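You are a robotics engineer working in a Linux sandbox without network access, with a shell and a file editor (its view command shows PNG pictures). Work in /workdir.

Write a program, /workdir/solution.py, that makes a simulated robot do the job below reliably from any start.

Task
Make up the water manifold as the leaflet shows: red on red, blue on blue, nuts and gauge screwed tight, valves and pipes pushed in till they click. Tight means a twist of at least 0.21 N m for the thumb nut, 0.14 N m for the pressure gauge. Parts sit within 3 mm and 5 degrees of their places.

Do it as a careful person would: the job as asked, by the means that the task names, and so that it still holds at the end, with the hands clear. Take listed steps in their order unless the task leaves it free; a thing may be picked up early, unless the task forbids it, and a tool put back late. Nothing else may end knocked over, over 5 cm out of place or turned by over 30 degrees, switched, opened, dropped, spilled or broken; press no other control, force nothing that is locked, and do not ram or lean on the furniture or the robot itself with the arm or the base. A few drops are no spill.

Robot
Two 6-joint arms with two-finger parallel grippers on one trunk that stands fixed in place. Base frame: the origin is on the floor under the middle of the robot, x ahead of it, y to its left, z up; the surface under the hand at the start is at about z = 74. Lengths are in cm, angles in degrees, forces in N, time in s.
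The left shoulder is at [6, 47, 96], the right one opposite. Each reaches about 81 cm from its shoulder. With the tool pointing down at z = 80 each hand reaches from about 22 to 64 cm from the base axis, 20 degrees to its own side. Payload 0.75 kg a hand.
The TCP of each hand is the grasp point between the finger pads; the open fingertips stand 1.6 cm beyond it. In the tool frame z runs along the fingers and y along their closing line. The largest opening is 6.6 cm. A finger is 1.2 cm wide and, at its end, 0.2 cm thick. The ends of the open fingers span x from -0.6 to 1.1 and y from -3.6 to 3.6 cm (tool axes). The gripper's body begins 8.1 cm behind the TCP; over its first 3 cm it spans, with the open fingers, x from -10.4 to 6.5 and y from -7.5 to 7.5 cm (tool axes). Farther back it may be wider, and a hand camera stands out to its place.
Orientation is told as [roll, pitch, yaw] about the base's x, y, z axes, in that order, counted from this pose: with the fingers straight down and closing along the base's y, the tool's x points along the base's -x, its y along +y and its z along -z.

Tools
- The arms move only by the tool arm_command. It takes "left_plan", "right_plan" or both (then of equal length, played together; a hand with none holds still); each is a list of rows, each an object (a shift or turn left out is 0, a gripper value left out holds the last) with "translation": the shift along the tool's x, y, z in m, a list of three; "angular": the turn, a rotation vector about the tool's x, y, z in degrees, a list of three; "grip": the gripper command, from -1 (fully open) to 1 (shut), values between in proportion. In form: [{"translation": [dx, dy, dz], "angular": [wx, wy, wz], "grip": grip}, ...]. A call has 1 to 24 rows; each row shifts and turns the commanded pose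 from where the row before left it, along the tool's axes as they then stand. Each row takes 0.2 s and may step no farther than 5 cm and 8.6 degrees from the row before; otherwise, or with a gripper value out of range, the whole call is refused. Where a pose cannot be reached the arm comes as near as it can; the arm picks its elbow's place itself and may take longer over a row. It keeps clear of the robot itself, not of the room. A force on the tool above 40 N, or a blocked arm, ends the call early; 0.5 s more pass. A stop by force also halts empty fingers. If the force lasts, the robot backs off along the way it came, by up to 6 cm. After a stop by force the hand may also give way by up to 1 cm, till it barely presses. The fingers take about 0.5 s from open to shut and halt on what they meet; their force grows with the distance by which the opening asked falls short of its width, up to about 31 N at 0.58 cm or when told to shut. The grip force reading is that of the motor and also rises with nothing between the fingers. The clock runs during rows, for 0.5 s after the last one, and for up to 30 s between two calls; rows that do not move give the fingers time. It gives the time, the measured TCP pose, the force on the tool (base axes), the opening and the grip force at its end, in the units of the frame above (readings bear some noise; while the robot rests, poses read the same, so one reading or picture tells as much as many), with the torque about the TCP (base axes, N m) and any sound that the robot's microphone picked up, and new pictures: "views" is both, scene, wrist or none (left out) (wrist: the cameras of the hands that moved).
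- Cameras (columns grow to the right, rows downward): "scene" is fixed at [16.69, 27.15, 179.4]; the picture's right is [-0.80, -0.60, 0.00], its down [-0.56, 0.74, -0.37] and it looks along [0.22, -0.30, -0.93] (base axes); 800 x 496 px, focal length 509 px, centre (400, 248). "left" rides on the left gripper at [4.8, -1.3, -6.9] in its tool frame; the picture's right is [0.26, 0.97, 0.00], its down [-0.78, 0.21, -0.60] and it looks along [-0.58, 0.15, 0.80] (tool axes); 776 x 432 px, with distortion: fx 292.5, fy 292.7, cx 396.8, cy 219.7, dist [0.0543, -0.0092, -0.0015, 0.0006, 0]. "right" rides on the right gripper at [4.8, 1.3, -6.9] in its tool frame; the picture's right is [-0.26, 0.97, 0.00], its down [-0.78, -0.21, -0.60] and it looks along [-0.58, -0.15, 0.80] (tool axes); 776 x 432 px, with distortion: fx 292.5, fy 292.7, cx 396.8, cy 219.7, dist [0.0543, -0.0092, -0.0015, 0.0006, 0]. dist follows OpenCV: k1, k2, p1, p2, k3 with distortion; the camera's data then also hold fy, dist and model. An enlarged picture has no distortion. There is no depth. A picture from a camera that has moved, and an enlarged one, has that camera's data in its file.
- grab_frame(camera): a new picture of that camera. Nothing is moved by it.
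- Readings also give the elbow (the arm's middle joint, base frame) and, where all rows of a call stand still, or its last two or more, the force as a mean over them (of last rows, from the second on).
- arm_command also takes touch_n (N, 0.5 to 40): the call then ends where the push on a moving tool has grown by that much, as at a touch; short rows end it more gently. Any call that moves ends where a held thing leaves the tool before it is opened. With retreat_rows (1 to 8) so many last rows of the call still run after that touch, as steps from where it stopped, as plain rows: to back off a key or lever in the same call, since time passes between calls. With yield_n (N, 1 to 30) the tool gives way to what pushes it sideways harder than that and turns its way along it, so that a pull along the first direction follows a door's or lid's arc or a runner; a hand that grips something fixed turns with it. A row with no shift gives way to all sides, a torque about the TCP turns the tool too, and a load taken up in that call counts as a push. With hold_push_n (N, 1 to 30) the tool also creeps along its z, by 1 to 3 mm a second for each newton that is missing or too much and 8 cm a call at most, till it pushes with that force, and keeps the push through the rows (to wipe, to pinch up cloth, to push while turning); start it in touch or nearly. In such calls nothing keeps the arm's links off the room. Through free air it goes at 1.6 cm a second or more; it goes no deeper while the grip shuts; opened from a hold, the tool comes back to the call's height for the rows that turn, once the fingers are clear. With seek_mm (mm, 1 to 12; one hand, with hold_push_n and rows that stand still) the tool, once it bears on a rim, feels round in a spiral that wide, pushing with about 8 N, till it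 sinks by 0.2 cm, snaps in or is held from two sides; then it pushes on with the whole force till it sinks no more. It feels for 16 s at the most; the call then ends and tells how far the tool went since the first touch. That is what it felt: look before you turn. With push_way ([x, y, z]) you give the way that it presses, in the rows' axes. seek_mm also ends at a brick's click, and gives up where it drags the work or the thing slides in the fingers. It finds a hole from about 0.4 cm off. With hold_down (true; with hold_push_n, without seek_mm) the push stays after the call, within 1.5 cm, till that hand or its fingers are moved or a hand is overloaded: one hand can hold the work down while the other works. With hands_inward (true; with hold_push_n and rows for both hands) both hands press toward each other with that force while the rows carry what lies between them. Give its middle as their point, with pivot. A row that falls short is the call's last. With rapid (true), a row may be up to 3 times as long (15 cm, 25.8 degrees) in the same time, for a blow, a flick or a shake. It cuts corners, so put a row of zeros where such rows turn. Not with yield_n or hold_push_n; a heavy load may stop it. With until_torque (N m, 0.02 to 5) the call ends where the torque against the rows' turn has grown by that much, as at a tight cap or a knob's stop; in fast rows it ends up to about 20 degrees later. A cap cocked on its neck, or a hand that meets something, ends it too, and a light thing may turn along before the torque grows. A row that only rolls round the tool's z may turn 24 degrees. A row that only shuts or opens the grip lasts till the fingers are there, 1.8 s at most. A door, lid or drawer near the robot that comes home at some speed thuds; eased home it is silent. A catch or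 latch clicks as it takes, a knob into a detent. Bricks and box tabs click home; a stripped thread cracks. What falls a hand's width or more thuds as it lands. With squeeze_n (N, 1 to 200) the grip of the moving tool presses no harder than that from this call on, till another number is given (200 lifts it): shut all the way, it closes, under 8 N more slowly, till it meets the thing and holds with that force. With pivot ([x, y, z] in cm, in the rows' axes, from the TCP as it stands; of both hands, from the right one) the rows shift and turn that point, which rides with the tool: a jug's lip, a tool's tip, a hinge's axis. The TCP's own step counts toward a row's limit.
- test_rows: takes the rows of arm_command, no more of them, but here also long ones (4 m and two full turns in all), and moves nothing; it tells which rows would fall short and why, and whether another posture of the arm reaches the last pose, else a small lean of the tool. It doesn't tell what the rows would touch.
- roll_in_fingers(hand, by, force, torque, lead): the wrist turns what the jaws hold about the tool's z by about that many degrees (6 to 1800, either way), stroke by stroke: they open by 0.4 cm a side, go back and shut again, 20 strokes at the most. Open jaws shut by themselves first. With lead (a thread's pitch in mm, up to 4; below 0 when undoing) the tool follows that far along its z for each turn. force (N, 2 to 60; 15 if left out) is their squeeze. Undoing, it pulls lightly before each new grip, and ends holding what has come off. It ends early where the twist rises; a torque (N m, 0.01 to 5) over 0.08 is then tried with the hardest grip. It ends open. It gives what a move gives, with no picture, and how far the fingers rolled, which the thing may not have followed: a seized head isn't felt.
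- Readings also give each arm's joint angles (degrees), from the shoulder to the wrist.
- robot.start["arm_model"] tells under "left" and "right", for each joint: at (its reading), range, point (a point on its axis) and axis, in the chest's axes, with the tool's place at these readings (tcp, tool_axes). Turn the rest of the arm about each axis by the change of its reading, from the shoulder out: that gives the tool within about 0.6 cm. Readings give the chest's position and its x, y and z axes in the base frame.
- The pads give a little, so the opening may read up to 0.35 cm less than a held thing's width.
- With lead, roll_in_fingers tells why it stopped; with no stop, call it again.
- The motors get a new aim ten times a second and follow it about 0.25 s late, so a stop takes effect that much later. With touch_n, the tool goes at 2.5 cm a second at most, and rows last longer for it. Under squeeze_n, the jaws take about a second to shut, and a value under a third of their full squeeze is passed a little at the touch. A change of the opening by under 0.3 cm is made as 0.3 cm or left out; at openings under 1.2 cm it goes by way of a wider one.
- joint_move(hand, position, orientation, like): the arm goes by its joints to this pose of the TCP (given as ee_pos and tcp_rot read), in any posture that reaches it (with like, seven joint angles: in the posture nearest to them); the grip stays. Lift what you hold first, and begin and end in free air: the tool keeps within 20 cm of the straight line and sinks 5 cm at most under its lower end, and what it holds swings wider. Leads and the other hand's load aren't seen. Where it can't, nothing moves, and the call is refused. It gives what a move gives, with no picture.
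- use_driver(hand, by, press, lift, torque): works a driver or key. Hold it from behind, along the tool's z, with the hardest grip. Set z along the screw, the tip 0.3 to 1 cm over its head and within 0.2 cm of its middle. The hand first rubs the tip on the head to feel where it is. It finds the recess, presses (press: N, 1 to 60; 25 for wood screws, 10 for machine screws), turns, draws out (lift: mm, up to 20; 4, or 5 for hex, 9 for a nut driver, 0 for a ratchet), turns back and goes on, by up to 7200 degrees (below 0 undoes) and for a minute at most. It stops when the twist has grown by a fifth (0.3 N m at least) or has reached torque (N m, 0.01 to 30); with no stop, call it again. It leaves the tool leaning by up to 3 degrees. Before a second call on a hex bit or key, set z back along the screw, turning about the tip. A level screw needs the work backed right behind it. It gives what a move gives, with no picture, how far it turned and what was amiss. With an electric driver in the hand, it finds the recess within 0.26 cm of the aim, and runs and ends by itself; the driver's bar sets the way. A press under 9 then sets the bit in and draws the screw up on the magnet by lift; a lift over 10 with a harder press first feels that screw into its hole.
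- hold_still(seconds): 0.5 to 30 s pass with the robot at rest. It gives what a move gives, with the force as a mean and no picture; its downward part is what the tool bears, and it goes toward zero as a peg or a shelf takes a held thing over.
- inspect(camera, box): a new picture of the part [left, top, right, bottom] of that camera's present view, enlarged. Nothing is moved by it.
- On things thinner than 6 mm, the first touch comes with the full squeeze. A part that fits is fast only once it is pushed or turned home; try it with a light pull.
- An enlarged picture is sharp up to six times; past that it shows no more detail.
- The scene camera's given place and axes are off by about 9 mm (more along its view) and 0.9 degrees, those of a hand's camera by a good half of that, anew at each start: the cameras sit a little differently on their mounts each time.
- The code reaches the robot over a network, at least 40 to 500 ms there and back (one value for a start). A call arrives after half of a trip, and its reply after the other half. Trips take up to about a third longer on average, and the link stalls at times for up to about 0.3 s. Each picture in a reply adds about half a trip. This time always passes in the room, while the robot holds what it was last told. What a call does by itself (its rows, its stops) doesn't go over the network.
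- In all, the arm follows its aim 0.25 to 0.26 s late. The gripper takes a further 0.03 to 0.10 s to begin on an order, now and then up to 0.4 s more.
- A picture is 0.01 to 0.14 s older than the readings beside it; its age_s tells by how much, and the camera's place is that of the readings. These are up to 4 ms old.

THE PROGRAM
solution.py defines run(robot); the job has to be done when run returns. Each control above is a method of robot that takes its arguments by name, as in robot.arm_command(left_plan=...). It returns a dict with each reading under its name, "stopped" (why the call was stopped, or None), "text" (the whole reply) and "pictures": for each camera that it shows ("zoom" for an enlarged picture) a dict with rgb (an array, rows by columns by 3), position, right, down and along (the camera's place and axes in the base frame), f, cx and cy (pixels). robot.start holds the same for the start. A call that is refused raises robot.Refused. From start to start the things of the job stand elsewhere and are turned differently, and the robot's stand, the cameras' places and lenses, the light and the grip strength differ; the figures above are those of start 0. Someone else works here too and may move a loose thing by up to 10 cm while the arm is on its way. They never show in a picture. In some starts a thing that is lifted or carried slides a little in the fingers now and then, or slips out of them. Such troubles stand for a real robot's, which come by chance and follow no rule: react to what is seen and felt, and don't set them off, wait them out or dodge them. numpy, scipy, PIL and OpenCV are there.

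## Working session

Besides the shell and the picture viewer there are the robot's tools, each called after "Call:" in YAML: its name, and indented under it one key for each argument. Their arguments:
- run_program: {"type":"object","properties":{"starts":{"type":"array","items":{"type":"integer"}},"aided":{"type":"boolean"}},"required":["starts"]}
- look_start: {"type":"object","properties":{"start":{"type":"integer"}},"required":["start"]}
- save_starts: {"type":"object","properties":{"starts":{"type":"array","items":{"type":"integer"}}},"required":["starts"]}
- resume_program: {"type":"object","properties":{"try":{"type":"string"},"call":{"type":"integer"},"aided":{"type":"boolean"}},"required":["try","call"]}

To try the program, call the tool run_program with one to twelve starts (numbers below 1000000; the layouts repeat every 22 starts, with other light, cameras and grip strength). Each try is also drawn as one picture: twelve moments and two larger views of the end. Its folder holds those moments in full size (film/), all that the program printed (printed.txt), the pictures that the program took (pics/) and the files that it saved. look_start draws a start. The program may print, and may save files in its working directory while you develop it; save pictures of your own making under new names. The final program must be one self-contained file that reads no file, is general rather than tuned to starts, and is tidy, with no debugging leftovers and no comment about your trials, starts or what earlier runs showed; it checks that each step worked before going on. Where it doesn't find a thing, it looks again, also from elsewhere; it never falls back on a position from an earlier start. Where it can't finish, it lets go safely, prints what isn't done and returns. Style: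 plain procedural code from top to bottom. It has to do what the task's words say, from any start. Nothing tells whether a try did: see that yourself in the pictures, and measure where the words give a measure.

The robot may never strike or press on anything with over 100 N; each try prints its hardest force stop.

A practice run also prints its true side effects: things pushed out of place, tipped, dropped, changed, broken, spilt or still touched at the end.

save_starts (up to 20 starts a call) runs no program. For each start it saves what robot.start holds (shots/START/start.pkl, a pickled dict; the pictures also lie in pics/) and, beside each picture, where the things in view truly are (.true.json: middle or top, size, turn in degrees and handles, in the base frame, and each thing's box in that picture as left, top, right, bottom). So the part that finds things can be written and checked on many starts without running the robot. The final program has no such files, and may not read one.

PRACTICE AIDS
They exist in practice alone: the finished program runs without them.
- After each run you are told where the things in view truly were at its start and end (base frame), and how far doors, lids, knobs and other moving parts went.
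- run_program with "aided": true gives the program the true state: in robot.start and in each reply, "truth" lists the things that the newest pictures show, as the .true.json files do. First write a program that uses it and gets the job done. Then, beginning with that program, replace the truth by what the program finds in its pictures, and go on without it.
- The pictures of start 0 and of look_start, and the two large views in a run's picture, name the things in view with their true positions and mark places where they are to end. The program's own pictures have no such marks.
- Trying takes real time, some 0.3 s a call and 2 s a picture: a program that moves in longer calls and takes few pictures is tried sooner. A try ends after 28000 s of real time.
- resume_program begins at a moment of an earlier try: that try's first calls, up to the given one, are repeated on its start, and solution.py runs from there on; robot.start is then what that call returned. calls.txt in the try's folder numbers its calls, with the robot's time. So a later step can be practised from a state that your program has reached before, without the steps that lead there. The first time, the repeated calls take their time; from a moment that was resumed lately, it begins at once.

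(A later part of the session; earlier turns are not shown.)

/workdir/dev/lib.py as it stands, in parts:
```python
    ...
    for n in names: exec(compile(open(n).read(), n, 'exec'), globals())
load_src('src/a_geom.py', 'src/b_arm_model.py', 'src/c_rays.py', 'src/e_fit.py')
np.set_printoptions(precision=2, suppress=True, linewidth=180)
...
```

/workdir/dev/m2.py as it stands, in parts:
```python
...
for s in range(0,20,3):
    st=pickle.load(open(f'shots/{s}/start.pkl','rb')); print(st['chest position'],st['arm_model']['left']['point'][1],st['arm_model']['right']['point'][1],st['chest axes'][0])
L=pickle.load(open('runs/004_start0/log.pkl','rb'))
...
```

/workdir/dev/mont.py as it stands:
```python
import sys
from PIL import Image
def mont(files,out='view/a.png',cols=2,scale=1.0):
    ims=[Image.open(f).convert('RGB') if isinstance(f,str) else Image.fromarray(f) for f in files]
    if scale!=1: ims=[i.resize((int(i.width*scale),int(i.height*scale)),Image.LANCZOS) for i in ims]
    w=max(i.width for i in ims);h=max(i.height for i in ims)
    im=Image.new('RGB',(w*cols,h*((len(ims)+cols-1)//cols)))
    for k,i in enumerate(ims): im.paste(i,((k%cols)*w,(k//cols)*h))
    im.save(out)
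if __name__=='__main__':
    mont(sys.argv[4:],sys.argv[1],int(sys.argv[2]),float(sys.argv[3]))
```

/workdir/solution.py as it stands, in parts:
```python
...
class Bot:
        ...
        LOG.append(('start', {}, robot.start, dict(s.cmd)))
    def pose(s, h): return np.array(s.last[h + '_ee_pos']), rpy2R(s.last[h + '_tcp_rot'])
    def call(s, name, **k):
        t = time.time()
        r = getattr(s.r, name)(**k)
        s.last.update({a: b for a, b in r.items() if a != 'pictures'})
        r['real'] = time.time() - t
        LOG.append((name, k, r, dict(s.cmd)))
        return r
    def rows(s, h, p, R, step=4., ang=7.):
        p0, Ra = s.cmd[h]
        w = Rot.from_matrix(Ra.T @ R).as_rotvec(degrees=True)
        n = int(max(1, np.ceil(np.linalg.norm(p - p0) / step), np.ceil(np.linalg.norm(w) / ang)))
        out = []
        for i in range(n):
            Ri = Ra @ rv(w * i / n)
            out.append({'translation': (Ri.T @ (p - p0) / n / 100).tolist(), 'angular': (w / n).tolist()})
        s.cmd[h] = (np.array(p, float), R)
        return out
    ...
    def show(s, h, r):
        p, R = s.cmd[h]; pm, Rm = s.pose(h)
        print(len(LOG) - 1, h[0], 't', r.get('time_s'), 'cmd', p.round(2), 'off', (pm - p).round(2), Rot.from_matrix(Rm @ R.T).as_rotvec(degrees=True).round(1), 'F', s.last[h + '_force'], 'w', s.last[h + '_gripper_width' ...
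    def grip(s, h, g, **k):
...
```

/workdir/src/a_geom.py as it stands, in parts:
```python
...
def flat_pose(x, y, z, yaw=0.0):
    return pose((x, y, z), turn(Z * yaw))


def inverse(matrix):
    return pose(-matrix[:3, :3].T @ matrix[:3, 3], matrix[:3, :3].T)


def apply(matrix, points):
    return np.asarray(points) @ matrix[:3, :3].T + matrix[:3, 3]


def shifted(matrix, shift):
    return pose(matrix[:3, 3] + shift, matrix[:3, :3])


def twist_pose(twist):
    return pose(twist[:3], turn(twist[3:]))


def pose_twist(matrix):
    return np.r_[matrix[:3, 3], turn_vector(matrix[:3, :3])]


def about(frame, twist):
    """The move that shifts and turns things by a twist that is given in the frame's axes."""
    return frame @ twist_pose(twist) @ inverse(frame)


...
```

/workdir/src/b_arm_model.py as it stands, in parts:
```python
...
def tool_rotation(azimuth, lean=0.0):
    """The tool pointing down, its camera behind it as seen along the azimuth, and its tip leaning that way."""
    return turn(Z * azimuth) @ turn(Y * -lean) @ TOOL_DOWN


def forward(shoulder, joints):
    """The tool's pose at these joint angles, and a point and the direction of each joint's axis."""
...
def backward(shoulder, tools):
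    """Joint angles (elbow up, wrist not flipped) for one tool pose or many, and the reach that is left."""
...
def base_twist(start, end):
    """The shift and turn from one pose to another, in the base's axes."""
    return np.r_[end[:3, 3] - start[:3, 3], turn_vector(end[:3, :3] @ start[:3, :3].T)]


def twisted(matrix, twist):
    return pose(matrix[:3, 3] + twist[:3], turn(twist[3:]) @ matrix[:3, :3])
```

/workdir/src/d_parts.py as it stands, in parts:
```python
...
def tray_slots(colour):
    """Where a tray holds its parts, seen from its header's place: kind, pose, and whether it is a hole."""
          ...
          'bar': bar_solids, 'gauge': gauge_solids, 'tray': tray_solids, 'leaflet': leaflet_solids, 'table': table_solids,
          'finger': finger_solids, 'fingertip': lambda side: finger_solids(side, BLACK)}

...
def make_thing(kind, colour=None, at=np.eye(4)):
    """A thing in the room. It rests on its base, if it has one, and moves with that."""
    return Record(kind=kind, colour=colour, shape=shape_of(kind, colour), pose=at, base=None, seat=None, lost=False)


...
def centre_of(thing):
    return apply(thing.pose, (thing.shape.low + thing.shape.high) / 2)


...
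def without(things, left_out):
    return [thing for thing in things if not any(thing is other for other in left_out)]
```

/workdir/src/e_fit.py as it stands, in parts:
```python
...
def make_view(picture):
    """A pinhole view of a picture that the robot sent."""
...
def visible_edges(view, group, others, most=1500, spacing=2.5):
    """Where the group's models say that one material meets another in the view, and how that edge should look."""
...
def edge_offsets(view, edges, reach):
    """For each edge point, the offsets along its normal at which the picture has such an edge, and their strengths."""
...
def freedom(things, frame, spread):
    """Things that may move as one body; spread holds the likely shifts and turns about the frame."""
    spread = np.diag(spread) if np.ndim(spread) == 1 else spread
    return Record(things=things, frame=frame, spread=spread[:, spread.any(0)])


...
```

```bash
cd /workdir && cat > src/h_hands.py <<'EOF'
# ---------------------------------------------------------------- where the hands truly are

OFFSETS, SAG, MOUNT, FRAME, LOCAL = slice(0, 6), slice(6, 8), slice(8, 14), slice(14, 20), slice(20, 26)
ERROR_SPREAD = np.array([1.0, 1.0, 1.2, 2.8, 1.5, 2.8, 0.3, 0.5, 0.3, 0.3, 0.5, 0.35, 0.35, 0.35,
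                         1.2, 1.2, 0.5, 0.2, 0.2, 0.6, 0.07, 0.07, 0.07, 0.15, 0.15, 0.15])
PLAY = np.array([0.2, 1.05, 0.55, 1.0, 0.35, 0.2])
TABLE_FRAME = pose((45, 0, TABLE))
OPEN = 6.6


class Setback(Exception):
    """A step did not work out."""


def read_pose(reply, name):
    return pose(reply[name + '_ee_pos'], Rotation.from_euler('xyz', reply[name + '_tcp_rot'], True).as_matrix() @ TOOL_DOWN)


def make_arm(start, name):
    """An arm: its readings, its commanded pose, its joints' friction and the errors of its readings."""
    shoulder, read = np.add(start['chest position'], start['arm_model'][name]['point'][1]), read_pose(start, name)
    return Record(name=name, side=np.sign(shoulder[1]), shoulder=shoulder, read=read, command=read,
                  joints=backward(shoulder, read)[0], width=start[name + '_gripper_width'],
                  mount=inverse(read) @ make_view(start['pictures'][name]).pose,
                  bias=np.zeros(6), play=PLAY.copy(), way=np.zeros(6),
                  errors=np.zeros(len(ERROR_SPREAD)), covariance=np.diag(ERROR_SPREAD ** 2), held=None, hold=None)


def joint_errors(joints, errors):
    """How far the joints stand from their readings: a fixed offset, and a sag that grows with the reach."""
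    upper, forearm = np.sin(np.radians([joints[1] + UPPER_BEND, joints[1] + joints[2]]))
    return errors[OFFSETS] + np.r_[0, errors[SAG] * (1.5 * upper + forearm - 1.8, forearm - 1), 0, 0, 0]


def tool_pose(arm, errors=None):
    errors = arm.errors if errors is None else errors
    tool = forward(arm.shoulder, arm.joints + joint_errors(arm.joints, errors))[0]
    return about(TABLE_FRAME, errors[FRAME]) @ tool @ twist_pose(errors[LOCAL])


def camera_pose(arm, errors):
    return tool_pose(arm, errors) @ arm.mount @ twist_pose(errors[MOUNT])


def true_joints(arm, tools):
    """The true joint angles that bring the tool to these poses, and the reach that is left."""
    return backward(arm.shoulder, inverse(about(TABLE_FRAME, arm.errors[FRAME])) @ tools @ inverse(twist_pose(arm.errors[LOCAL])))


def joints_to_read(arm, tool):
    joints = true_joints(arm, tool)[0]
    return joints - joint_errors(joints, arm.errors)


def take_readings(job, reply):
    for arm in job.arms:
        arm.read, arm.width = read_pose(reply, arm.name), reply[arm.name + '_gripper_width']
        before, arm.joints = arm.joints, backward(arm.shoulder, arm.read)[0]
        fading = np.ones(len(arm.errors))
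        fading[LOCAL] = np.exp(-np.linalg.norm(arm.joints - before) / 30)
        arm.errors = arm.errors * fading
        arm.covariance = arm.covariance * np.outer(fading, fading) + np.diag((1 - fading ** 2) * ERROR_SPREAD ** 2)
        if arm.held:
            arm.held.pose = tool_pose(arm) @ arm.hold


def learn_errors(arm, view, camera, frame, things, freedoms, others, wide):
    """Fits the things to a hand camera's view and corrects the arm's errors by it (a Kalman filter).

    camera gives that camera's pose among the things for any errors.
    """
    view.pose = camera(arm.errors)
    nudged = [camera(arm.errors + 0.01 * nudge) @ inverse(view.pose) for nudge in np.eye(len(arm.errors))]
    slope = np.array([pose_twist(inverse(frame) @ move @ frame) / 0.01 for move in nudged]).T
    expected = slope @ arm.covariance @ slope.T
    unsure = np.sqrt(np.diag(expected) / (0.2, 0.2, 0.2, 0.4, 0.4, 0.4) / (0.2, 0.2, 0.2, 0.4, 0.4, 0.4)).max() > 1
    result = fit(view, things, [freedom(things, frame, np.linalg.cholesky(expected))] + freedoms, others, [0] * unsure + wide)
    result.good = result.count > 60 and result.share > 0.5
    if result.good:
        gain = arm.covariance @ slope.T @ np.linalg.inv(expected)
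        left = 0.9 * result.covariance + 0.1 * np.linalg.inv(np.linalg.inv(expected) + np.diag([1e2] * 3 + [25.0] * 3))
        arm.errors = arm.errors + gain @ pose_twist(inverse(frame) @ inverse(result.moves[0]) @ frame)
        arm.covariance = arm.covariance + gain @ (left - expected) @ gain.T
        view.pose = inverse(result.moves[0]) @ view.pose
    return result


def fingers_of(arm, tool, kind='finger'):
    return [make_thing(kind, side, tool @ pose(Y * side * arm.width / 2)) for side in (-1, 1)]


def hand_view(job, arm):
    return make_view(send(job, arm, [arm.command], views='wrist')['pictures'][arm.name])


def calibrate_camera(job, arm):
    """Finds how the hand camera sits on its mount from the fingertips in its picture."""
    tips = fingers_of(arm, np.eye(4), 'fingertip')
    return learn_errors(arm, hand_view(job, arm), lambda errors: arm.mount @ twist_pose(errors[MOUNT]), np.eye(4),
                        tips, [], [], []).good


def standing(job):
    return [thing for thing in without(job.things, [arm.held for arm in job.arms]) if not thing.lost]


def group_of(job, thing):
    """The thing and all that rests on it."""
    return [thing] + [member for other in standing(job) if other.base is thing for member in group_of(job, other)]


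def move_group(job, thing, move):
    for member in group_of(job, thing):
        member.pose = move @ member.pose


def look(job, arm, focus=None, spread=(0.25, 0.25, 0, 0, 0, 0.8)):
    """Takes a picture with the hand camera and corrects the hand's pose by it, and the place of the thing in focus.

    Gives the view, and the share of that thing's edges that were found in it.
    """
    view, things, tool = hand_view(job, arm), standing(job), tool_pose(arm)
    arm.covariance[LOCAL, LOCAL] += np.diag(ERROR_SPREAD[LOCAL] ** 2) / 3
    freedoms = [freedom(group_of(job, thing), pose(centre_of(thing)), (0.1, 0.1, 0, 0, 0, 0.2))
                for thing in things if thing.base is None and thing is not focus and thing.kind not in ('table', 'leaflet')]
    if focus:
        freedoms.append(freedom(group_of(job, focus), pose(centre_of(focus)), spread))
    result = learn_errors(arm, view, lambda errors: camera_pose(arm, errors), tool, things, freedoms,
                          fingers_of(arm, tool) + [arm.held] * bool(arm.held), [len(freedoms)] * bool(focus))
    if arm.held:
        arm.held.pose = tool_pose(arm) @ arm.hold
    if not (focus and result.good):
        return view, result.share * result.good
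    index = [thing is focus for thing in things].index(True)
    share = result.shares[index] * (result.counts[index] >= 15)
    if share > 0.5:
        move_group(job, focus, inverse(result.moves[0]) @ result.poses[index] @ inverse(focus.pose))
    return view, share


def see_held(job, arm, view, spread=(0.15, 0.04, 0.15, 1.0, 3.0, 3.0)):
    """Finds how the part sits between the fingers; gives the share of its edges that were found."""
    tool, part = tool_pose(arm), arm.held
    view.pose = camera_pose(arm, arm.errors)
    result = fit(view, [part], [freedom([part], tool @ pose(PAD), spread)], standing(job) + fingers_of(arm, tool), [0])
    share = result.share * (result.count >= 15)
    if share > 0.5:
        part.pose, arm.hold = result.poses[0], inverse(tool) @ result.poses[0]
    return share


# ---------------------------------------------------------------- moving the hands

def send(job, arm, commands, grip=None, **options):
    """Plays commanded poses as rows, till their end or a stop."""
    rows, poses = [], []
    for command in commands:
        twist = base_twist(arm.command, command)
        count = int(max(np.linalg.norm(twist[:3]) / 4.9, np.linalg.norm(twist[3:]) / 8.4)) + 1
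        for _ in range(count):
            before, arm.command = arm.command, twisted(arm.command, twist / count)
            step = pose_twist(inverse(before) @ arm.command)
            rows.append({'translation': (step[:3] / 100).tolist(), 'angular': step[3:].tolist()})
            poses.append(arm.command)
    if grip is not None:
        rows[0]['grip'] = grip
    for first in range(0, len(rows), 24):
        reply = job.robot.arm_command(**{arm.name + '_plan': rows[first:first + 24]}, **options)
        take_readings(job, reply)
        reply['short'] = bool(reply['stopped']) or any('out of reach' in key for key in reply)
        if reply['short']:
            arm.command, arm.bias, arm.way = arm.read, np.zeros(6), np.zeros(6)
            break
    return reply


def joint_lag(arm):
    return backward(arm.shoulder, arm.command)[0] - arm.joints


def follow(job, arm, path, free=True, **options):
    """Moves through joint readings. Each joint is commanded ahead by as much as its friction holds it back."""
    start, before, lag, way, commands = arm.joints, arm.joints, joint_lag(arm), np.zeros(6), []
    for joints in path:
        moving = np.abs(joints - before) > 0.03
        way, before = np.where(moving, np.sign(joints - before), way), np.where(moving, joints, before)
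        lag = np.where(moving, arm.bias + way * arm.play, lag)
        commands.append(forward(arm.shoulder, np.clip(joints + lag, JOINT_LOW, JOINT_HIGH))[0])
    reply = send(job, arm, commands + commands[-1:], **options)
    if free and not reply['short']:
        stuck = np.abs(arm.joints - start) < 0.3 * np.abs(before - start)
        miss = (joint_lag(arm) - arm.bias - way * arm.play + 0.15 * stuck * way * PLAY) * np.abs(way)
        turned = (way * arm.way < 0) & (np.abs(arm.joints - start).max() < 12)
        play = np.clip(arm.play + turned * way * miss / 2, 0.3 * PLAY, 1.6 * PLAY)
        arm.bias, arm.play = arm.bias + miss - way * (play - arm.play), play
        arm.way = np.where(way != 0, way, arm.way)
    return reply


def eased(count):
    """Fractions of a way that start and end gently."""
    return 0.5 - 0.5 * np.cos(np.pi * np.arange(1, count + 1) / count)


def glide(job, arm, goal, step=1.5, **options):
    """Moves the tool along a straight line."""
    start = tool_pose(arm)
    twist = base_twist(start, goal)
    count = int(max(np.linalg.norm(twist[:3]) / step, np.linalg.norm(twist[3:]) / (3 * step))) + 1
    return follow(job, arm, [joints_to_read(arm, twisted(start, twist * share)) for share in eased(count)], **options)


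def miss_of(tool, goal, point=PAD):
    """How far the tool is from a goal, in cm at a point on it; height and turn count for less."""
    offset = apply(tool, point) - apply(goal, point)
    return np.linalg.norm([*offset[:2], offset[2] / 2, gap(tool, goal)[1] / 15])


def settle(job, arm, goal, tolerance=0.08, point=PAD):
    """Glides to a goal and corrects what the readings show to be missing."""
    for _ in range(5):
        if miss_of(tool_pose(arm), goal, point) < tolerance:
            break
        glide(job, arm, goal)
    return miss_of(tool_pose(arm), goal, point)


def set_opening(job, arm, width, **options):
    return send(job, arm, [arm.command], grip=float(np.clip(1 - 2 * width / OPEN, -1, 1)), **options)


EOF
cat > dev/build.sh <<'EOF'
#!/bin/bash
# usage: build.sh [extra dev files...]
cd /workdir; cat src/*.py "$@" > solution.py; python3 -c "import ast;ast.parse(open('/workdir/solution.py').read())" && wc -l solution.py
EOF
chmod +x dev/build.sh
cat > dev/aid.py <<'EOF'

import pickle, time
np.set_printoptions(precision=2, suppress=True, linewidth=200)
LOG = []
class Proxy:
    def __init__(s, robot): s.r = robot; s.start = robot.start; s.Refused = robot.Refused; s.n = 0; s.t = 0
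    def __getattr__(s, name):
        def call(**k):
            r = getattr(s.r, name)(**k); s.n += 1; s.t = r.get('time_s', s.t)
            LOG.append((name, k, {a: b for a, b in r.items() if a != 'pictures'}))
            if r.get('stopped') or r.get('heard'): print(f'   #{s.n} t={s.t} {name} stopped: {r.get("stopped")} heard: {r.get("heard")}')
            return r
        return call
KIND = {'manifold backboard': 'board', 'hot header': 'header', 'cold header': 'header', 'clamp bar': 'bar', 'shutoff valve': 'valve', 'branch pipe': 'pipe', 'thumb nut': 'nut'}
def world_from_truth(truth):
    g = lambda n: [t for t in truth if t['name'] == n][0]
    things = [make_thing('table', None, pose((0, 0, 74)))]
    b = g('manifold backboard'); things.append(make_thing('board', None, flat_pose(*b['centre'][:2], 74, b['yaw'])))
    for n, c in (('hot header', RED), ('cold header', BLUE)):
        h = g(n); tray = make_thing('tray', c, flat_pose(*h['centre'][:2], 74, h['yaw']) @ pose((-.65, 0, 0))); things.append(tray)
        for kind, slot, hole in tray_slots(c):
            t = make_thing(kind, c if kind in ('header', 'valve', 'pipe') else None, tray.pose @ slot); t.base = tray; things.append(t)
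    return things
def overlay(view, group, others=(), scale=1):
    im = cv2.resize(view.rgb, None, fx=scale, fy=scale, interpolation=cv2.INTER_CUBIC) if scale != 1 else view.rgb.copy()
    e = visible_edges(view, group, others, most=4000)
    if len(e.points):
        o, s = edge_offsets(view, e, 2)
        ok = ((np.abs(o) < 1.3) & (s > 0)).any(1)
        for u, k in zip(e.pixels, ok):
            c = ((u + .5) * scale - .5)
            cv2.circle(im, (int(c[0] * 16), int(c[1] * 16)), 10 if scale < 2 else 16, (0, 255, 0) if k else (255, 0, 255), -1, cv2.LINE_AA, 4)
    return im
def zoom_at(job, arm, point, half=40):
    cam = camera_pose(arm, arm.errors); p = job.robot.start['pictures'][arm.name]
    u = cv2.projectPoints(apply(inverse(cam), point)[None].astype(float), np.zeros(3), np.zeros(3), np.array([[p['f'], 0, p['cx']], [0, p['fy'], p['cy']], [0, 0, 1]]), np.array(p['dist']))[0].ravel()
    b = [int(np.clip(u[0] - half * 1.8, 0, 776 - half * 3.6)), int(np.clip(u[1] - half, 0, 432 - half * 2))]
    v = make_view(job.robot.inspect(camera=arm.name, box=b + [b[0] + int(half * 3.6), b[1] + 2 * half])['pictures']['zoom'])
    v.pose = cam @ inverse(arm.read @ arm.mount) @ v.pose
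    return v
EOF
cat > dev/e8.py <<'EOF'
def run(robot):
    robot = Proxy(robot)
    job = Record(robot=robot, arms=[make_arm(robot.start, n) for n in ('left', 'right')], things=world_from_truth(robot.start['truth']))
    L, R = job.arms
    T = lambda k, c=None: [t for t in job.things if t.kind == k and t.colour == c]
    T('gauge')[0].pose = pose((66.8, -35.6, 74)); T('gauge')[0].base = None
    Z_ = []
    def go(arm, p, az, lean=0):
        g = pose(p, tool_rotation(az, lean)); glide(job, arm, g, step=2.8)
        e0 = base_twist(g, tool_pose(arm)); before = tool_pose(arm); t = time.time()
        v, sh = look(job, arm)
        print(arm.name, p, 'miss', e0, 'share %.2f' % sh, 'corr', base_twist(before, tool_pose(arm)), '%.1fs' % (time.time() - t))
        Z_.append(('full', arm.name, v, tool_pose(arm), arm.width))
    def zoom(arm, name, p, half=40): Z_.append((name, arm.name, zoom_at(job, arm, np.array(p), half), tool_pose(arm), arm.width))
    try:
        for arm in job.arms:
            for w in (6.6, 3.0):
                set_opening(job, arm, w); print('cal', calibrate_camera(job, arm), arm.errors[MOUNT], np.sqrt(np.diag(arm.covariance))[MOUNT])
            set_opening(job, arm, 6.6)
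        go(L, (36, 10, 94), -50); go(L, (36, 22, 92), 0); go(L, (34, 20, 92), -90, 30)
        B = T('board')[0].pose
        go(L, (40, 16, 86), -90, 40)
        zoom(L, 'stud', apply(B, (-12.8, 0, 7.8)), 50); zoom(L, 'stud', apply(B, (12.8, 0, 5))); zoom(L, 'pocket', apply(B, (12.8, 5.5, 2.5)))
        zoom(L, 'gauge', (66.8, -35.6, 76)); zoom(L, 'nut', centre_of(T('nut')[1])); zoom(L, 'header', apply(T('header', BLUE)[0].pose, (12.8, 0, 3)))
        go(L, (38, 10, 90), -50); go(L, (42, 34, 90), 0)
        H = T('header', RED)[0].pose
        zoom(L, 'header', apply(H, (12.8, 0, 3)), 50); zoom(L, 'port', apply(H, (2.9, 0, 5.5)), 60); zoom(L, 'bar', apply(T('bar')[0].pose, (0, 3, 1)), 55); zoom(L, 'nut', centre_of(T('nut')[0]))
        go(L, (30, 36, 88), 0, 20)
        zoom(L, 'cap', apply(H, (-11, 0, 3.5)), 80); zoom(L, 'pipe', apply(T('pipe', RED)[1].pose, (0, 0, 8)), 70)
        go(L, (36, 10, 92), -50)
        rng = np.random.default_rng(0); g = tool_pose(L)
        for i in range(8):
            g = shifted(g, rng.normal(size=3) * .15); out = []
            for k in range(3):
                glide(job, L, g); out.append(base_twist(g, tool_pose(L))[:3])
            b = tool_pose(L); look(job, L); print(*out, 'corr', base_twist(b, tool_pose(L)), L.play)
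        glide(job, L, pose((16, 62, 100), tool_rotation(55)), step=2.8)
        go(R, (38, -30, 94), 0); go(R, (36, -10, 92), 50); go(R, (50, -36, 92), 30); go(R, (58, -37, 86), 5, 25)
        zoom(R, 'gauge', (66.8, -35.6, 76), 60); zoom(R, 'nut', centre_of(T('nut')[1]), 50)
        go(R, (34, -42, 90), 0, 15); H = T('header', BLUE)[0].pose
        zoom(R, 'gport', apply(H, (-8.7, 0, 5)), 60); zoom(R, 'valve', apply(T('valve', BLUE)[1].pose, (0, 0, 5)), 60)
        for arm in job.arms: print(arm.errors)
    finally:
        pickle.dump((Z_, [(t.kind, t.colour, t.pose) for t in job.things], LOG), open('z.pkl', 'wb'))
EOF
dev/build.sh dev/aid.py dev/e8.py
```

```text
927 solution.py
```

Call:
run_program:
  starts: [0]
  aided: true

```text
start 0: the program crashed; ended at 2 s after 2 calls; force stops 0; side effects: none; picture: runs/008_start0/film.png
truly, at the start (base frame, cm): manifold backboard middle [40.3, -0.4, 78.3], turned -89.0 degrees; hot header middle [46.8, 38.2, 79.4], turned 1.0 degrees; clamp bar middle [54.1, 26.9, 77.0], turned 1.0 degrees; cold header middle [45.3, -44.5, 79.4], turned -3.0 degrees; clamp bar middle [52.8, -33.3, 77.0], turned -3.0 degrees; shutoff valve middle [34.0, 20.9, 78.2], turned -89.0 degrees; branch pipe middle [34.4, 27.9, 79.3], turned -89.0 degrees; shutoff valve middle [40.5, 21.1, 78.2], turned -89.0 degrees; branch pipe middle [40.9, 28.1, 79.3], turned -89.0 degrees; shutoff valve middle [47.0, 21.2, 78.2], turned -89.0 degrees; branch pipe middle [47.4, 28.2, 79.3], turned -89.0 degrees; thumb nut middle [60.4, 29.6, 77.2], turned -89.0 degrees; shutoff valve middle [32.8, -26.9, 78.2], turned -93.0 degrees; branch pipe middle [33.1, -33.9, 79.3], turned -93.0 degrees; shutoff valve middle [39.3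, -27.2, 78.2], turned -93.0 degrees; branch pipe middle [39.6, -34.2, 79.3], turned -93.0 degrees
truly, at the end (base frame, cm): manifold backboard middle [40.3, -0.4, 78.3], turned -89.0 degrees; hot header middle [46.8, 38.2, 79.4], turned 1.0 degrees; clamp bar middle [54.1, 26.9, 77.0], turned 1.0 degrees; cold header middle [45.3, -44.5, 79.4], turned -3.0 degrees; clamp bar middle [52.8, -33.3, 77.0], turned -3.0 degrees; shutoff valve middle [34.0, 20.9, 78.2], turned -89.0 degrees; branch pipe middle [34.4, 27.9, 79.3], turned -89.0 degrees; shutoff valve middle [40.5, 21.1, 78.2], turned -89.0 degrees; branch pipe middle [40.9, 28.1, 79.3], turned -89.0 degrees; shutoff valve middle [47.0, 21.2, 78.2], turned -89.0 degrees; branch pipe middle [47.4, 28.2, 79.3], turned -89.0 degrees; thumb nut middle [60.4, 29.6, 77.2], turned -89.0 degrees; shutoff valve middle [32.8, -26.9, 78.2], turned -93.0 degrees; branch pipe middle [33.1, -33.9, 79.3], turned -93.0 degrees; shutoff valve middle [39.3, -27.2, 78.2], turned -93.0 degrees; branch pipe middle [39.6, -34.2, 79.3], turned -93.0 degrees
Traceback (most recent call last):
  File "solution.py", line 901, in run
    set_opening(job, arm, w); print('cal', calibrate_camera(job, arm), arm.errors[MOUNT], np.sqrt(np.diag(arm.covariance))[MOUNT])
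                                           ~~~~~~~~~~~~~~~~^^^^^^^^^^
  File "solution.py", line 711, in calibrate_camera
    return learn_errors(arm, hand_view(job, arm), lambda errors: arm.mount @ twist_pose(errors[MOUNT]), np.eye(4),
           ~~~~~~~~~~~~^^^^^^^^^^^^^^^^^^^^^^^^^^^^^^^^^^^^^^^^^^^^^^^^^^^^^^^^^^^^^^^^^^^^^^^^^^^^^^^^^^^^^^^^^^^
  File "solution.py", line 689, in learn_errors
    result = fit(view, things, [freedom(things, frame, np.linalg.cholesky(expected))] + freedoms, others, [0] * unsure + wide)
                                                                                                          ~~~~^~~~~~~~
TypeError: can't multiply sequence by non-int of type 'numpy.bool'
```

```bash
cd /workdir && python3 - <<'EOF'
p='/workdir/src/h_hands.py'; s=open(p).read()
s=s.replace("    unsure = np.sqrt(np.diag(expected) / (0.2, 0.2, 0.2, 0.4, 0.4, 0.4) / (0.2, 0.2, 0.2, 0.4, 0.4, 0.4)).max() > 1\n","    unsure = bool((np.sqrt(np.diag(expected)) > np.repeat([0.2, 0.4], 3)).any())\n")
open(p,'w').write(s)
EOF
dev/build.sh dev/aid.py dev/e8.py
```

```text
927 solution.py
```

Call:
run_program:
  starts: [0]
  aided: true

```text
start 0: the program ran to its end; ended at 113 s after 85 calls; force stops 0; side effects: none; picture: runs/009_start0/film.png
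truly, at the start (base frame, cm): manifold backboard middle [40.3, -0.4, 78.3], turned -89.0 degrees; hot header middle [46.8, 38.2, 79.4], turned 1.0 degrees; clamp bar middle [54.1, 26.9, 77.0], turned 1.0 degrees; cold header middle [45.3, -44.5, 79.4], turned -3.0 degrees; clamp bar middle [52.8, -33.3, 77.0], turned -3.0 degrees; shutoff valve middle [34.0, 20.9, 78.2], turned -89.0 degrees; branch pipe middle [34.4, 27.9, 79.3], turned -89.0 degrees; shutoff valve middle [40.5, 21.1, 78.2], turned -89.0 degrees; branch pipe middle [40.9, 28.1, 79.3], turned -89.0 degrees; shutoff valve middle [47.0, 21.2, 78.2], turned -89.0 degrees; branch pipe middle [47.4, 28.2, 79.3], turned -89.0 degrees; thumb nut middle [60.4, 29.6, 77.2], turned -89.0 degrees; shutoff valve middle [32.8, -26.9, 78.2], turned -93.0 degrees; branch pipe middle [33.1, -33.9, 79.3], turned -93.0 degrees; shutoff valve middle [39.3, -27.2, 78.2], turned -93.0 degrees; branch pipe middle [39.6, -34.2, 79.3], turned -93.0 degrees
truly, at the end (base frame, cm): manifold backboard middle [40.3, -0.4, 78.3], turned -89.0 degrees; hot header middle [46.8, 38.2, 79.4], turned 1.0 degrees; clamp bar middle [54.1, 26.9, 77.0], turned 1.0 degrees; cold header middle [45.3, -44.5, 79.4], turned -3.0 degrees; clamp bar middle [52.8, -33.3, 77.0], turned -3.0 degrees; shutoff valve middle [34.0, 20.9, 78.2], turned -89.0 degrees; branch pipe middle [34.4, 27.9, 79.3], turned -89.0 degrees; shutoff valve middle [40.5, 21.1, 78.2], turned -89.0 degrees; branch pipe middle [40.9, 28.1, 79.3], turned -89.0 degrees; shutoff valve middle [47.0, 21.2, 78.2], turned -89.0 degrees; branch pipe middle [47.4, 28.2, 79.3], turned -89.0 degrees; thumb nut middle [60.4, 29.6, 77.2], turned -89.0 degrees; shutoff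 valve middle [32.8, -26.9, 78.2], turned -93.0 degrees; branch pipe middle [33.1, -33.9, 79.3], turned -93.0 degrees; shutoff valve middle [39.3, -27.2, 78.2], turned -93.0 degrees; branch pipe middle [39.6, -34.2, 79.3], turned -93.0 degrees
0.09 -0.17  0.03  0.04] 1.5s
left (38, 10, 90) miss [ 0.48  0.38  0.11  1.2  -1.36 -0.32] share 0.86 corr [ 0.01  0.03 -0.03  0.25 -0.26 -0.05] 1.4s
left (42, 34, 90) miss [-0.23 -0.63 -0.06 -2.38  0.43  0.87] share 0.81 corr [-0.11 -0.03  0.09 -0.14  0.17 -0.15] 1.6s
left (30, 36, 88) miss [ 0.5  -0.01  0.38  0.53 -1.72 -1.25] share 0.81 corr [-0.04  0.06  0.05 -0.02  0.05 -0.3 ] 1.5s
left (36, 10, 92) miss [-0.49 -0.09 -0.52  0.75  1.37  0.59] share 0.84 corr [ 0.03  0.01 -0.08  0.06 -0.06  0.02] 1.5s
[ 0.   -0.03 -0.04] [-0.15  0.11 -0.2 ] [-0.05  0.1  -0.13] corr [ 0.02 -0.01  0.04 -0.01 -0.05  0.02] [0.18 1.07 0.55 1.   0.35 0.17]
[ 0.07 -0.09  0.15] [ 0.33  0.33 -0.14] [ 0.03 -0.09 -0.04] corr [ 0.    0.01 -0.    0.05 -0.02  0.04] [0.22 1.15 0.57 0.32 0.1  0.06]
[ 0.07 -0.23  0.16] [0.06 0.06 0.04] [-0.17 -0.01 -0.13] corr [ 0.01  0.01 -0.04 -0.03  0.   -0.  ] [0.14 1.17 0.44 0.3  0.26 0.12]
[0.18 0.15 0.28] [-0.01 -0.29  0.15] [ 0.02  0.2  -0.1 ] corr [-0.    0.01  0.01  0.02  0.01 -0.  ] [0.13 1.08 0.46 0.3  0.1  0.09]
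[-0.01 -0.09  0.  ] [ 0.04  0.04 -0.04] [-0.09  0.03  0.07] corr [ 0.01  0.01  0.01 -0.03 -0.04  0.02] [0.13 1.08 0.46 0.3  0.15 0.06]
[0.09 0.05 0.09] [-0.09 -0.12  0.08] [ 0.1   0.09 -0.07] corr [ 0.01  0.   -0.02  0.02 -0.04  0.03] [0.13 1.14 0.39 0.3  0.1  0.15]
[-0.22 -0.2  -0.04] [0.14 0.13 0.05] [-0.11 -0.01  0.09] corr [-0.01  0.   -0.02 -0.01  0.03 -0.03] [0.11 1.26 0.46 0.32 0.26 0.17]
[-0.23 -0.14 -0.07] [0.08 0.07 0.07] [-0.13  0.03 -0.03] corr [-0.02  0.05 -0.05  0.2   0.11  0.2 ] [0.16 1.21 0.51 0.3  0.25 0.32]
right (38, -30, 94) miss [-0.21  0.16 -0.4   0.4   0.7  -0.2 ] share 0.83 corr [-0.02  0.02  0.1  -0.25 -0.21 -3.81] 1.6s
right (36, -10, 92) miss [ 0.53 -0.37  0.   -1.47 -1.28  0.47] share 0.87 corr [-0.14 -0.05  0.14  0.29  0.09  0.11] 1.7s
right (50, -36, 92) miss [-0.08  0.58  0.14  2.1   0.13 -0.72] share 0.76 corr [ 0.02 -0.01 -0.18 -0.31  0.25 -0.11] 1.6s
right (58, -37, 86) miss [-0.07 -0.18 -0.15 -1.09 -0.    0.87] share 0.50 corr [ 0.03 -0.02 -0.11 -0.14  0.17 -0.16] 1.5s
right (34, -42, 90) miss [-0.06  0.37  0.45  1.43 -0.61 -0.74] share 0.80 corr [-0.03  0.03 -0.01  0.04 -0.08  0.01] 1.5s
[ 0.7  -0.1   0.15 -3.51 -0.41  1.78  0.04 -0.14  0.13  0.39  0.04 -0.08  0.07  0.2   0.09  0.6   0.18 -0.19 -0.05  0.13  0.    0.    0.   -0.   -0.   -0.  ]
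[-0.02 -0.32 -0.23 -0.39  0.41  3.85  0.03 -0.16 -0.1   0.24 -0.17  0.48 -0.13  0.14 -0.11  0.18 -0.18  0.13  0.19 -0.04  0.01  0.02  0.01 -0.02 -0.02  0.  ]
```

```bash
cd /workdir && head -14 runs/009_start0/printed.txt | cut -c1-200; cat > dev/lib2.py <<'EOF'
import sys, pickle, json, glob, time, os
os.chdir('/workdir'); sys.path.insert(0,'/workdir/dev')
from PIL import Image
for n in sorted(glob.glob('src/*.py'))+['dev/aid.py']: exec(compile(open(n).read(), n, 'exec'), globals())
from mont import mont
def truth_of(s):
    tr=json.load(open(f'shots/{s}/pics/000_scene.true.json'))
    return tr if isinstance(tr,list) else [v for v in tr.values() if isinstance(v,list)][0]
EOF
cat > dev/m8.py <<'EOF'
__import__('sys').path.insert(0,'/workdir/dev')
from lib2 import *
Z_,W,L=pickle.load(open('runs/009_start0/z.pkl','rb'))
st=pickle.load(open('shots/0/start.pkl','rb')); a=make_arm(st,'left'); cmd=a.command; q0=a.joints; c0=q0
for i,(n,k,r) in enumerate(L):
    if 'left_plan' not in k: continue
    for row in k['left_plan']: cmd=cmd@twist_pose(np.r_[np.array(row['translation'])*100,row['angular']])
    q=backward(a.shoulder,read_pose(r,'left'))[0]; c=backward(a.shoulder,cmd)[0]
    if 33<i<62: print(i,len(k['left_plan']),'dc',c-c0,'dq',q-q0,'lag',c-q, np.delete(r['left_joint angles'],2))
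    q0,c0=q,c
EOF
python3 dev/m8.py
```

```text
cal True [ 0.12  0.4  -0.   -0.06  0.13  0.22] [0.05 0.04 0.04 0.17 0.23 0.09]
cal True [ 0.11  0.4   0.04 -0.05  0.17  0.21] [0.03 0.03 0.03 0.14 0.19 0.08]
cal True [-0.1   0.23 -0.21  0.45 -0.07  0.09] [0.05 0.04 0.04 0.16 0.23 0.09]
cal True [-0.11  0.25 -0.17  0.52 -0.06  0.14] [0.03 0.02 0.03 0.13 0.19 0.07]
left (36, 10, 94) miss [-0.23 -0.13 -0.31 -0.34  1.02  0.5 ] share 0.82 corr [-0.33  0.2   0.18 -2.77  2.16 -0.13] 1.7s
left (36, 22, 92) miss [ 0.38  0.22  0.15  0.81 -1.32 -0.94] share 0.87 corr [-0.22 -0.01  0.06 -0.13  0.16 -0.02] 1.6s
left (34, 20, 92) miss [-0.14 -0.38  0.21 -1.28  1.19  0.48] share 0.72 corr [-0.02 -0.1  -0.11 -0.07  0.41 -0.15] 2.4s
left (40, 16, 86) miss [ 0.07  0.05 -0.06  0.1  -0.15  0.21] share 0.53 corr [ 0.   -0.02 -0.09 -0.17  0.03  0.04] 1.5s
left (38, 10, 90) miss [ 0.48  0.38  0.11  1.2  -1.36 -0.32] share 0.86 corr [ 0.01  0.03 -0.03  0.25 -0.26 -0.05] 1.4s
left (42, 34, 90) miss [-0.23 -0.63 -0.06 -2.38  0.43  0.87] share 0.81 corr [-0.11 -0.03  0.09 -0.14  0.17 -0.15] 1.6s
left (30, 36, 88) miss [ 0.5  -0.01  0.38  0.53 -1.72 -1.25] share 0.81 corr [-0.04  0.06  0.05 -0.02  0.05 -0.3 ] 1.5s
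left (36, 10, 92) miss [-0.49 -0.09 -0.52  0.75  1.37  0.59] share 0.84 corr [ 0.03  0.01 -0.08  0.06 -0.06  0.02] 1.5s
[ 0.   -0.03 -0.04] [-0.15  0.11 -0.2 ] [-0.05  0.1  -0.13] corr [ 0.02 -0.01  0.04 -0.01 -0.05  0.02] [0.18 1.07 0.55 1.   0.35 0.17]
[ 0.07 -0.09  0.15] [ 0.33  0.33 -0.14] [ 0.03 -0.09 -0.04] corr [ 0.    0.01 -0.    0.05 -0.02  0.04] [0.22 1.15 0.57 0.32 0.1  0.06]
36 11 dc [-17.29  44.8  -69.15 -24.45  42.2   48.77] dq [-17.51  43.5  -68.4  -23.11  42.57  47.75] lag [-0.23  0.62 -0.36 -0.16  0.16 -0.  ] [52.5 28.7 77.2 -2.9 76.2  3.8]
37 1 dc [0. 0. 0. 0. 0. 0.] dq [ 0.01  0.01 -0.03  0.    0.02  0.01] lag [-0.24  0.61 -0.33 -0.16  0.13 -0.01] [52.5 28.7 77.1 -2.9 76.2  3.8]
38 2 dc [ 0.    0.   -0.22  0.    0.21  0.  ] dq [-0.02  0.07 -0.23 -0.    0.17 -0.01] lag [-0.22  0.54 -0.31 -0.15  0.18 -0.01] [52.5 28.7 77.  -2.9 76.4  3.8]
39 2 dc [ 0.02 -2.09  1.14  0.    0.02  0.01] dq [-0.03 -0.04  0.39 -0.02  0.04  0.08] lag [-0.17 -1.52  0.44 -0.13  0.16 -0.07] [52.5 28.7 77.3 -2.9 76.4  3.8]
40 2 dc [ 0.39 -0.03 -1.1   0.03 -0.02 -0.4 ] dq [ 0.09 -0.03 -0.07  0.01 -0.09 -0.12] lag [ 0.14 -1.52 -0.58 -0.11  0.23 -0.35] [52.4 28.7 77.1 -2.9 76.4  3.9]
41 1 dc [0. 0. 0. 0. 0. 0.] dq [ 0.    0.03 -0.05 -0.    0.02  0.  ] lag [ 0.13 -1.55 -0.54 -0.11  0.21 -0.35] [52.4 28.7 77.1 -2.9 76.4  3.9]
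42 2 dc [-0.44  2.28 -0.64 -0.02  0.2   0.39] dq [-0.05  0.02 -0.65 -0.08  0.12 -0.03] lag [-0.25  0.71 -0.52 -0.05  0.28  0.07] [52.5 28.7 76.5 -2.9 76.5  4. ]
43 2 dc [-0.02  0.26  1.25  1.96  0.1   0.07] dq [-0.1   0.3   0.1   1.63  0.27  0.24] lag [-0.17  0.67  0.62  0.28  0.11 -0.1 ] [52.6 29.1 76.6 -4.5 76.8  3.7]
44 2 dc [ 0.39 -2.59  0.04 -2.16 -0.88 -0.59] dq [ 0.03 -0.28  0.25 -1.53 -0.71 -0.75] lag [ 0.18 -1.64  0.42 -0.35 -0.05  0.06] [52.6 28.8 76.9 -3.  76.1  4.5]
45 1 dc [0. 0. 0. 0. 0. 0.] dq [0. 0. 0. 0. 0. 0.] lag [ 0.18 -1.64  0.42 -0.35 -0.05  0.06] [52.6 28.8 76.9 -3.  76.1  4.5]
46 2 dc [ 0.34  2.46 -1.28 -0.06  0.56  1.04] dq [ 0.4   0.13 -0.39 -0.49  0.09  1.02] lag [ 0.13  0.7  -0.46  0.07  0.42  0.09] [52.2 28.8 76.5 -2.5 76.2  3.4]
47 2 dc [-0.49  0.03  1.15  1.06  0.31 -0.22] dq [-0.19 -0.01  0.26  1.01  0.3  -0.01] lag [-0.18  0.74  0.42  0.12  0.43 -0.12] [52.3 28.8 76.8 -3.5 76.4  3.4]
48 2 dc [ 0.43  0.    0.01 -1.18 -0.56 -0.12] dq [ 0.16  0.09  0.2  -1.05 -0.04  0.01] lag [ 0.1   0.65  0.23 -0.   -0.1  -0.25] [52.2 29.  76.9 -2.5 76.4  3.4]
49 1 dc [0. 0. 0. 0. 0. 0.] dq [ 0.01 -0.01  0.04  0.   -0.03  0.01] lag [ 0.09  0.66  0.2  -0.01 -0.07 -0.25] [52.2 29.  76.9 -2.4 76.4  3.4]
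50 2 dc [-0.56 -2.49 -0.78  1.09  0.54 -0.4 ] dq [-0.23 -0.24 -0.52  1.01  0.65 -0.63] lag [-0.24 -1.6  -0.06  0.07 -0.18 -0.02] [52.4 28.7 76.5 -3.4 77.   4. ]
51 2 dc [-0.07  2.34  0.89 -1.12 -0.82  0.49] dq [-0.15  0.14  0.05 -0.88 -0.75  0.32] lag [-0.16  0.6   0.79 -0.16 -0.25  0.16] [52.5 28.9 76.4 -2.5 76.3  3.7]
52 2 dc [ 0.43 -2.25  0.45  0.97  0.34 -0.24] dq [ 0.16 -0.08  0.62  0.58  0.19 -0.07] lag [ 0.11 -1.57  0.62  0.22 -0.1  -0.01] [52.4 28.8 77.  -3.1 76.5  3.8]
53 1 dc [0. 0. 0. 0. 0. 0.] dq [ 0.01 -0.02  0.03  0.   -0.01  0.01] lag [ 0.1  -1.55  0.59  0.22 -0.09 -0.02] [52.4 28.8 77.1 -3.1 76.5  3.8]
54 2 dc [-0.68 -0.24  0.6  -0.82 -0.88 -0.33] dq [-0.43 -0.09  0.35 -0.4  -0.56 -0.36] lag [-0.16 -1.7   0.85 -0.19 -0.4   0.  ] [52.8 28.7 77.4 -2.7 76.   4.1]
55 2 dc [ 0.   -0.14  0.23  0.78 -0.09  0.02] dq [-0.02 -0.04  0.15  0.41  0.02 -0.02] lag [-0.13 -1.8   0.93  0.18 -0.51  0.04] [52.8 28.6 77.6 -3.1 75.9  4.1]
56 2 dc [ 0.03 -0.25  0.09 -0.82 -0.17  0.17] dq [ 0.03 -0.42  0.49 -0.39 -0.39  0.1 ] lag [-0.13 -1.63  0.53 -0.26 -0.29  0.11] [52.8 28.2 78.1 -2.8 75.5  4.1]
57 1 dc [0. 0. 0. 0. 0. 0.] dq [0. 0. 0. 0. 0. 0.] lag [-0.13 -1.63  0.53 -0.26 -0.29  0.11] [52.8 28.2 78.1 -2.8 75.5  4.1]
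58 2 dc [-0.2   2.55 -1.32  0.75  0.55 -0.34] dq [-0.16  0.15 -0.18  0.41 -0.03 -0.37] lag [-0.17  0.77 -0.6   0.09  0.29  0.14] [53.  28.4 77.9 -3.2 75.5  4.4]
59 2 dc [-0.02  0.23 -0.2  -0.86  0.33  0.27] dq [-0.03  0.29 -0.46 -0.65  0.52  0.26] lag [-0.16  0.71 -0.35 -0.12  0.1   0.14] [53.1 28.7 77.5 -2.6 76.   4.2]
60 2 dc [ 0.01 -2.46  1.39  0.99 -0.88 -0.24] dq [-0.02 -0.18  0.61  0.86 -0.68  0.03] lag [-0.13 -1.57  0.43  0.01 -0.09 -0.13] [53.1 28.5 78.1 -3.4 75.3  4.2]
61 1 dc [0. 0. 0. 0. 0. 0.] dq [0. 0. 0. 0. 0. 0.] lag [-0.13 -1.57  0.43  0.01 -0.09 -0.13] [53.1 28.5 78.1 -3.4 75.3  4.2]
```

```bash
cd /workdir && python3 - <<'EOF'
p='/workdir/src/h_hands.py'; s=open(p).read()
s=s.replace("PLAY = np.array([0.2, 1.05, 0.55, 1.0, 0.35, 0.2])","PLAY = np.array([0.15, 1.08, 0.42, 0.12, 0.15, 0.1])")
open(p,'w').write(s)
EOF
cat > dev/e9.py <<'EOF'
def run(robot):
    robot = Proxy(robot)
    job = Record(robot=robot, arms=[make_arm(robot.start, n) for n in ('left', 'right')], things=[])
    L, R = job.arms
    try:
        for arm, p, az, lean in ((L, (36, 10, 94), -50, 0), (R, (52, -30, 92), 20, 10)):
            g = pose(p, tool_rotation(az, lean)); glide(job, arm, g, step=2.8); settle(job, arm, g)
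            rng = np.random.default_rng(0); E = []
            for i in range(16):
                g = shifted(g, rng.normal(size=3) * .15); out = []
                for k in range(3):
                    glide(job, arm, g); out.append(miss_of(tool_pose(arm), g))
                E.append(out)
            print(np.array(E).T, arm.play, robot.n)
        for k in range(30):
            d = np.array([np.cos(.35), np.sin(.35), 0]) * .04 * (1 if k % 20 < 5 or k % 20 >= 15 else -1)
            if k == 0: send(job, R, [forward(R.shoulder, R.joints + R.bias)[0]])
            send(job, R, [shifted(R.command, d), shifted(R.command, d)])
            send(job, R, [R.command] * 3)
    finally:
        pickle.dump(LOG, open('z.pkl', 'wb'))
EOF
dev/build.sh dev/aid.py dev/e9.py
```

```text
904 solution.py
```

Call:
run_program:
  starts: [0]
  aided: true

```text
start 0: the program ran to its end; ended at 202 s after 169 calls; force stops 0; side effects: none; picture: runs/010_start0/film.png
truly, at the start (base frame, cm): manifold backboard middle [40.3, -0.4, 78.3], turned -89.0 degrees; hot header middle [46.8, 38.2, 79.4], turned 1.0 degrees; clamp bar middle [54.1, 26.9, 77.0], turned 1.0 degrees; cold header middle [45.3, -44.5, 79.4], turned -3.0 degrees; clamp bar middle [52.8, -33.3, 77.0], turned -3.0 degrees; shutoff valve middle [34.0, 20.9, 78.2], turned -89.0 degrees; branch pipe middle [34.4, 27.9, 79.3], turned -89.0 degrees; shutoff valve middle [40.5, 21.1, 78.2], turned -89.0 degrees; branch pipe middle [40.9, 28.1, 79.3], turned -89.0 degrees; shutoff valve middle [47.0, 21.2, 78.2], turned -89.0 degrees; branch pipe middle [47.4, 28.2, 79.3], turned -89.0 degrees; thumb nut middle [60.4, 29.6, 77.2], turned -89.0 degrees; shutoff valve middle [32.8,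 -26.9, 78.2], turned -93.0 degrees; branch pipe middle [33.1, -33.9, 79.3], turned -93.0 degrees; shutoff valve middle [39.3, -27.2, 78.2], turned -93.0 degrees; branch pipe middle [39.6, -34.2, 79.3], turned -93.0 degrees
truly, at the end (base frame, cm): manifold backboard middle [40.3, -0.4, 78.3], turned -89.0 degrees; hot header middle [46.8, 38.2, 79.4], turned 1.0 degrees; clamp bar middle [54.1, 26.9, 77.0], turned 1.0 degrees; cold header middle [45.3, -44.5, 79.4], turned -3.0 degrees; clamp bar middle [52.8, -33.3, 77.0], turned -3.0 degrees; shutoff valve middle [34.0, 20.9, 78.2], turned -89.0 degrees; branch pipe middle [34.4, 27.9, 79.3], turned -89.0 degrees; shutoff valve middle [40.5, 21.1, 78.2], turned -89.0 degrees; branch pipe middle [40.9, 28.1, 79.3], turned -89.0 degrees; shutoff valve middle [47.0, 21.2, 78.2], turned -89.0 degrees; branch pipe middle [47.4, 28.2, 79.3], turned -89.0 degrees; thumb nut middle [60.4, 29.6, 77.2], turned -89.0 degrees; shutoff valve middle [32.8, -26.9, 78.2], turned -93.0 degrees; branch pipe middle [33.1, -33.9, 79.3], turned -93.0 degrees; shutoff valve middle [39.3, -27.2, 78.2], turned -93.0 degrees; branch pipe middle [39.6, -34.2, 79.3], turned -93.0 degrees
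[[0.09 0.11 0.29 0.15 0.14 0.09 0.05 0.18 0.11 0.16 0.19 0.17 0.32 0.04 0.06 0.15]
 [0.06 0.15 0.14 0.09 0.13 0.07 0.05 0.14 0.14 0.15 0.16 0.09 0.11 0.05 0.12 0.1 ]
 [0.04 0.13 0.15 0.1  0.24 0.19 0.11 0.08 0.17 0.15 0.1  0.04 0.08 0.08 0.12 0.08]] [0.21 1.1  0.28 0.1  0.23 0.16] 54
[[0.05 0.03 0.06 0.1  0.09 0.1  0.1  0.08 0.2  0.14 0.04 0.14 0.14 0.07 0.1  0.13]
 [0.11 0.02 0.08 0.18 0.08 0.07 0.15 0.12 0.23 0.01 0.08 0.1  0.16 0.11 0.06 0.04]
 [0.02 0.01 0.17 0.11 0.14 0.08 0.13 0.08 0.05 0.06 0.03 0.05 0.07 0.08 0.11 0.05]] [0.13 1.16 0.34 0.11 0.24 0.07] 108
```

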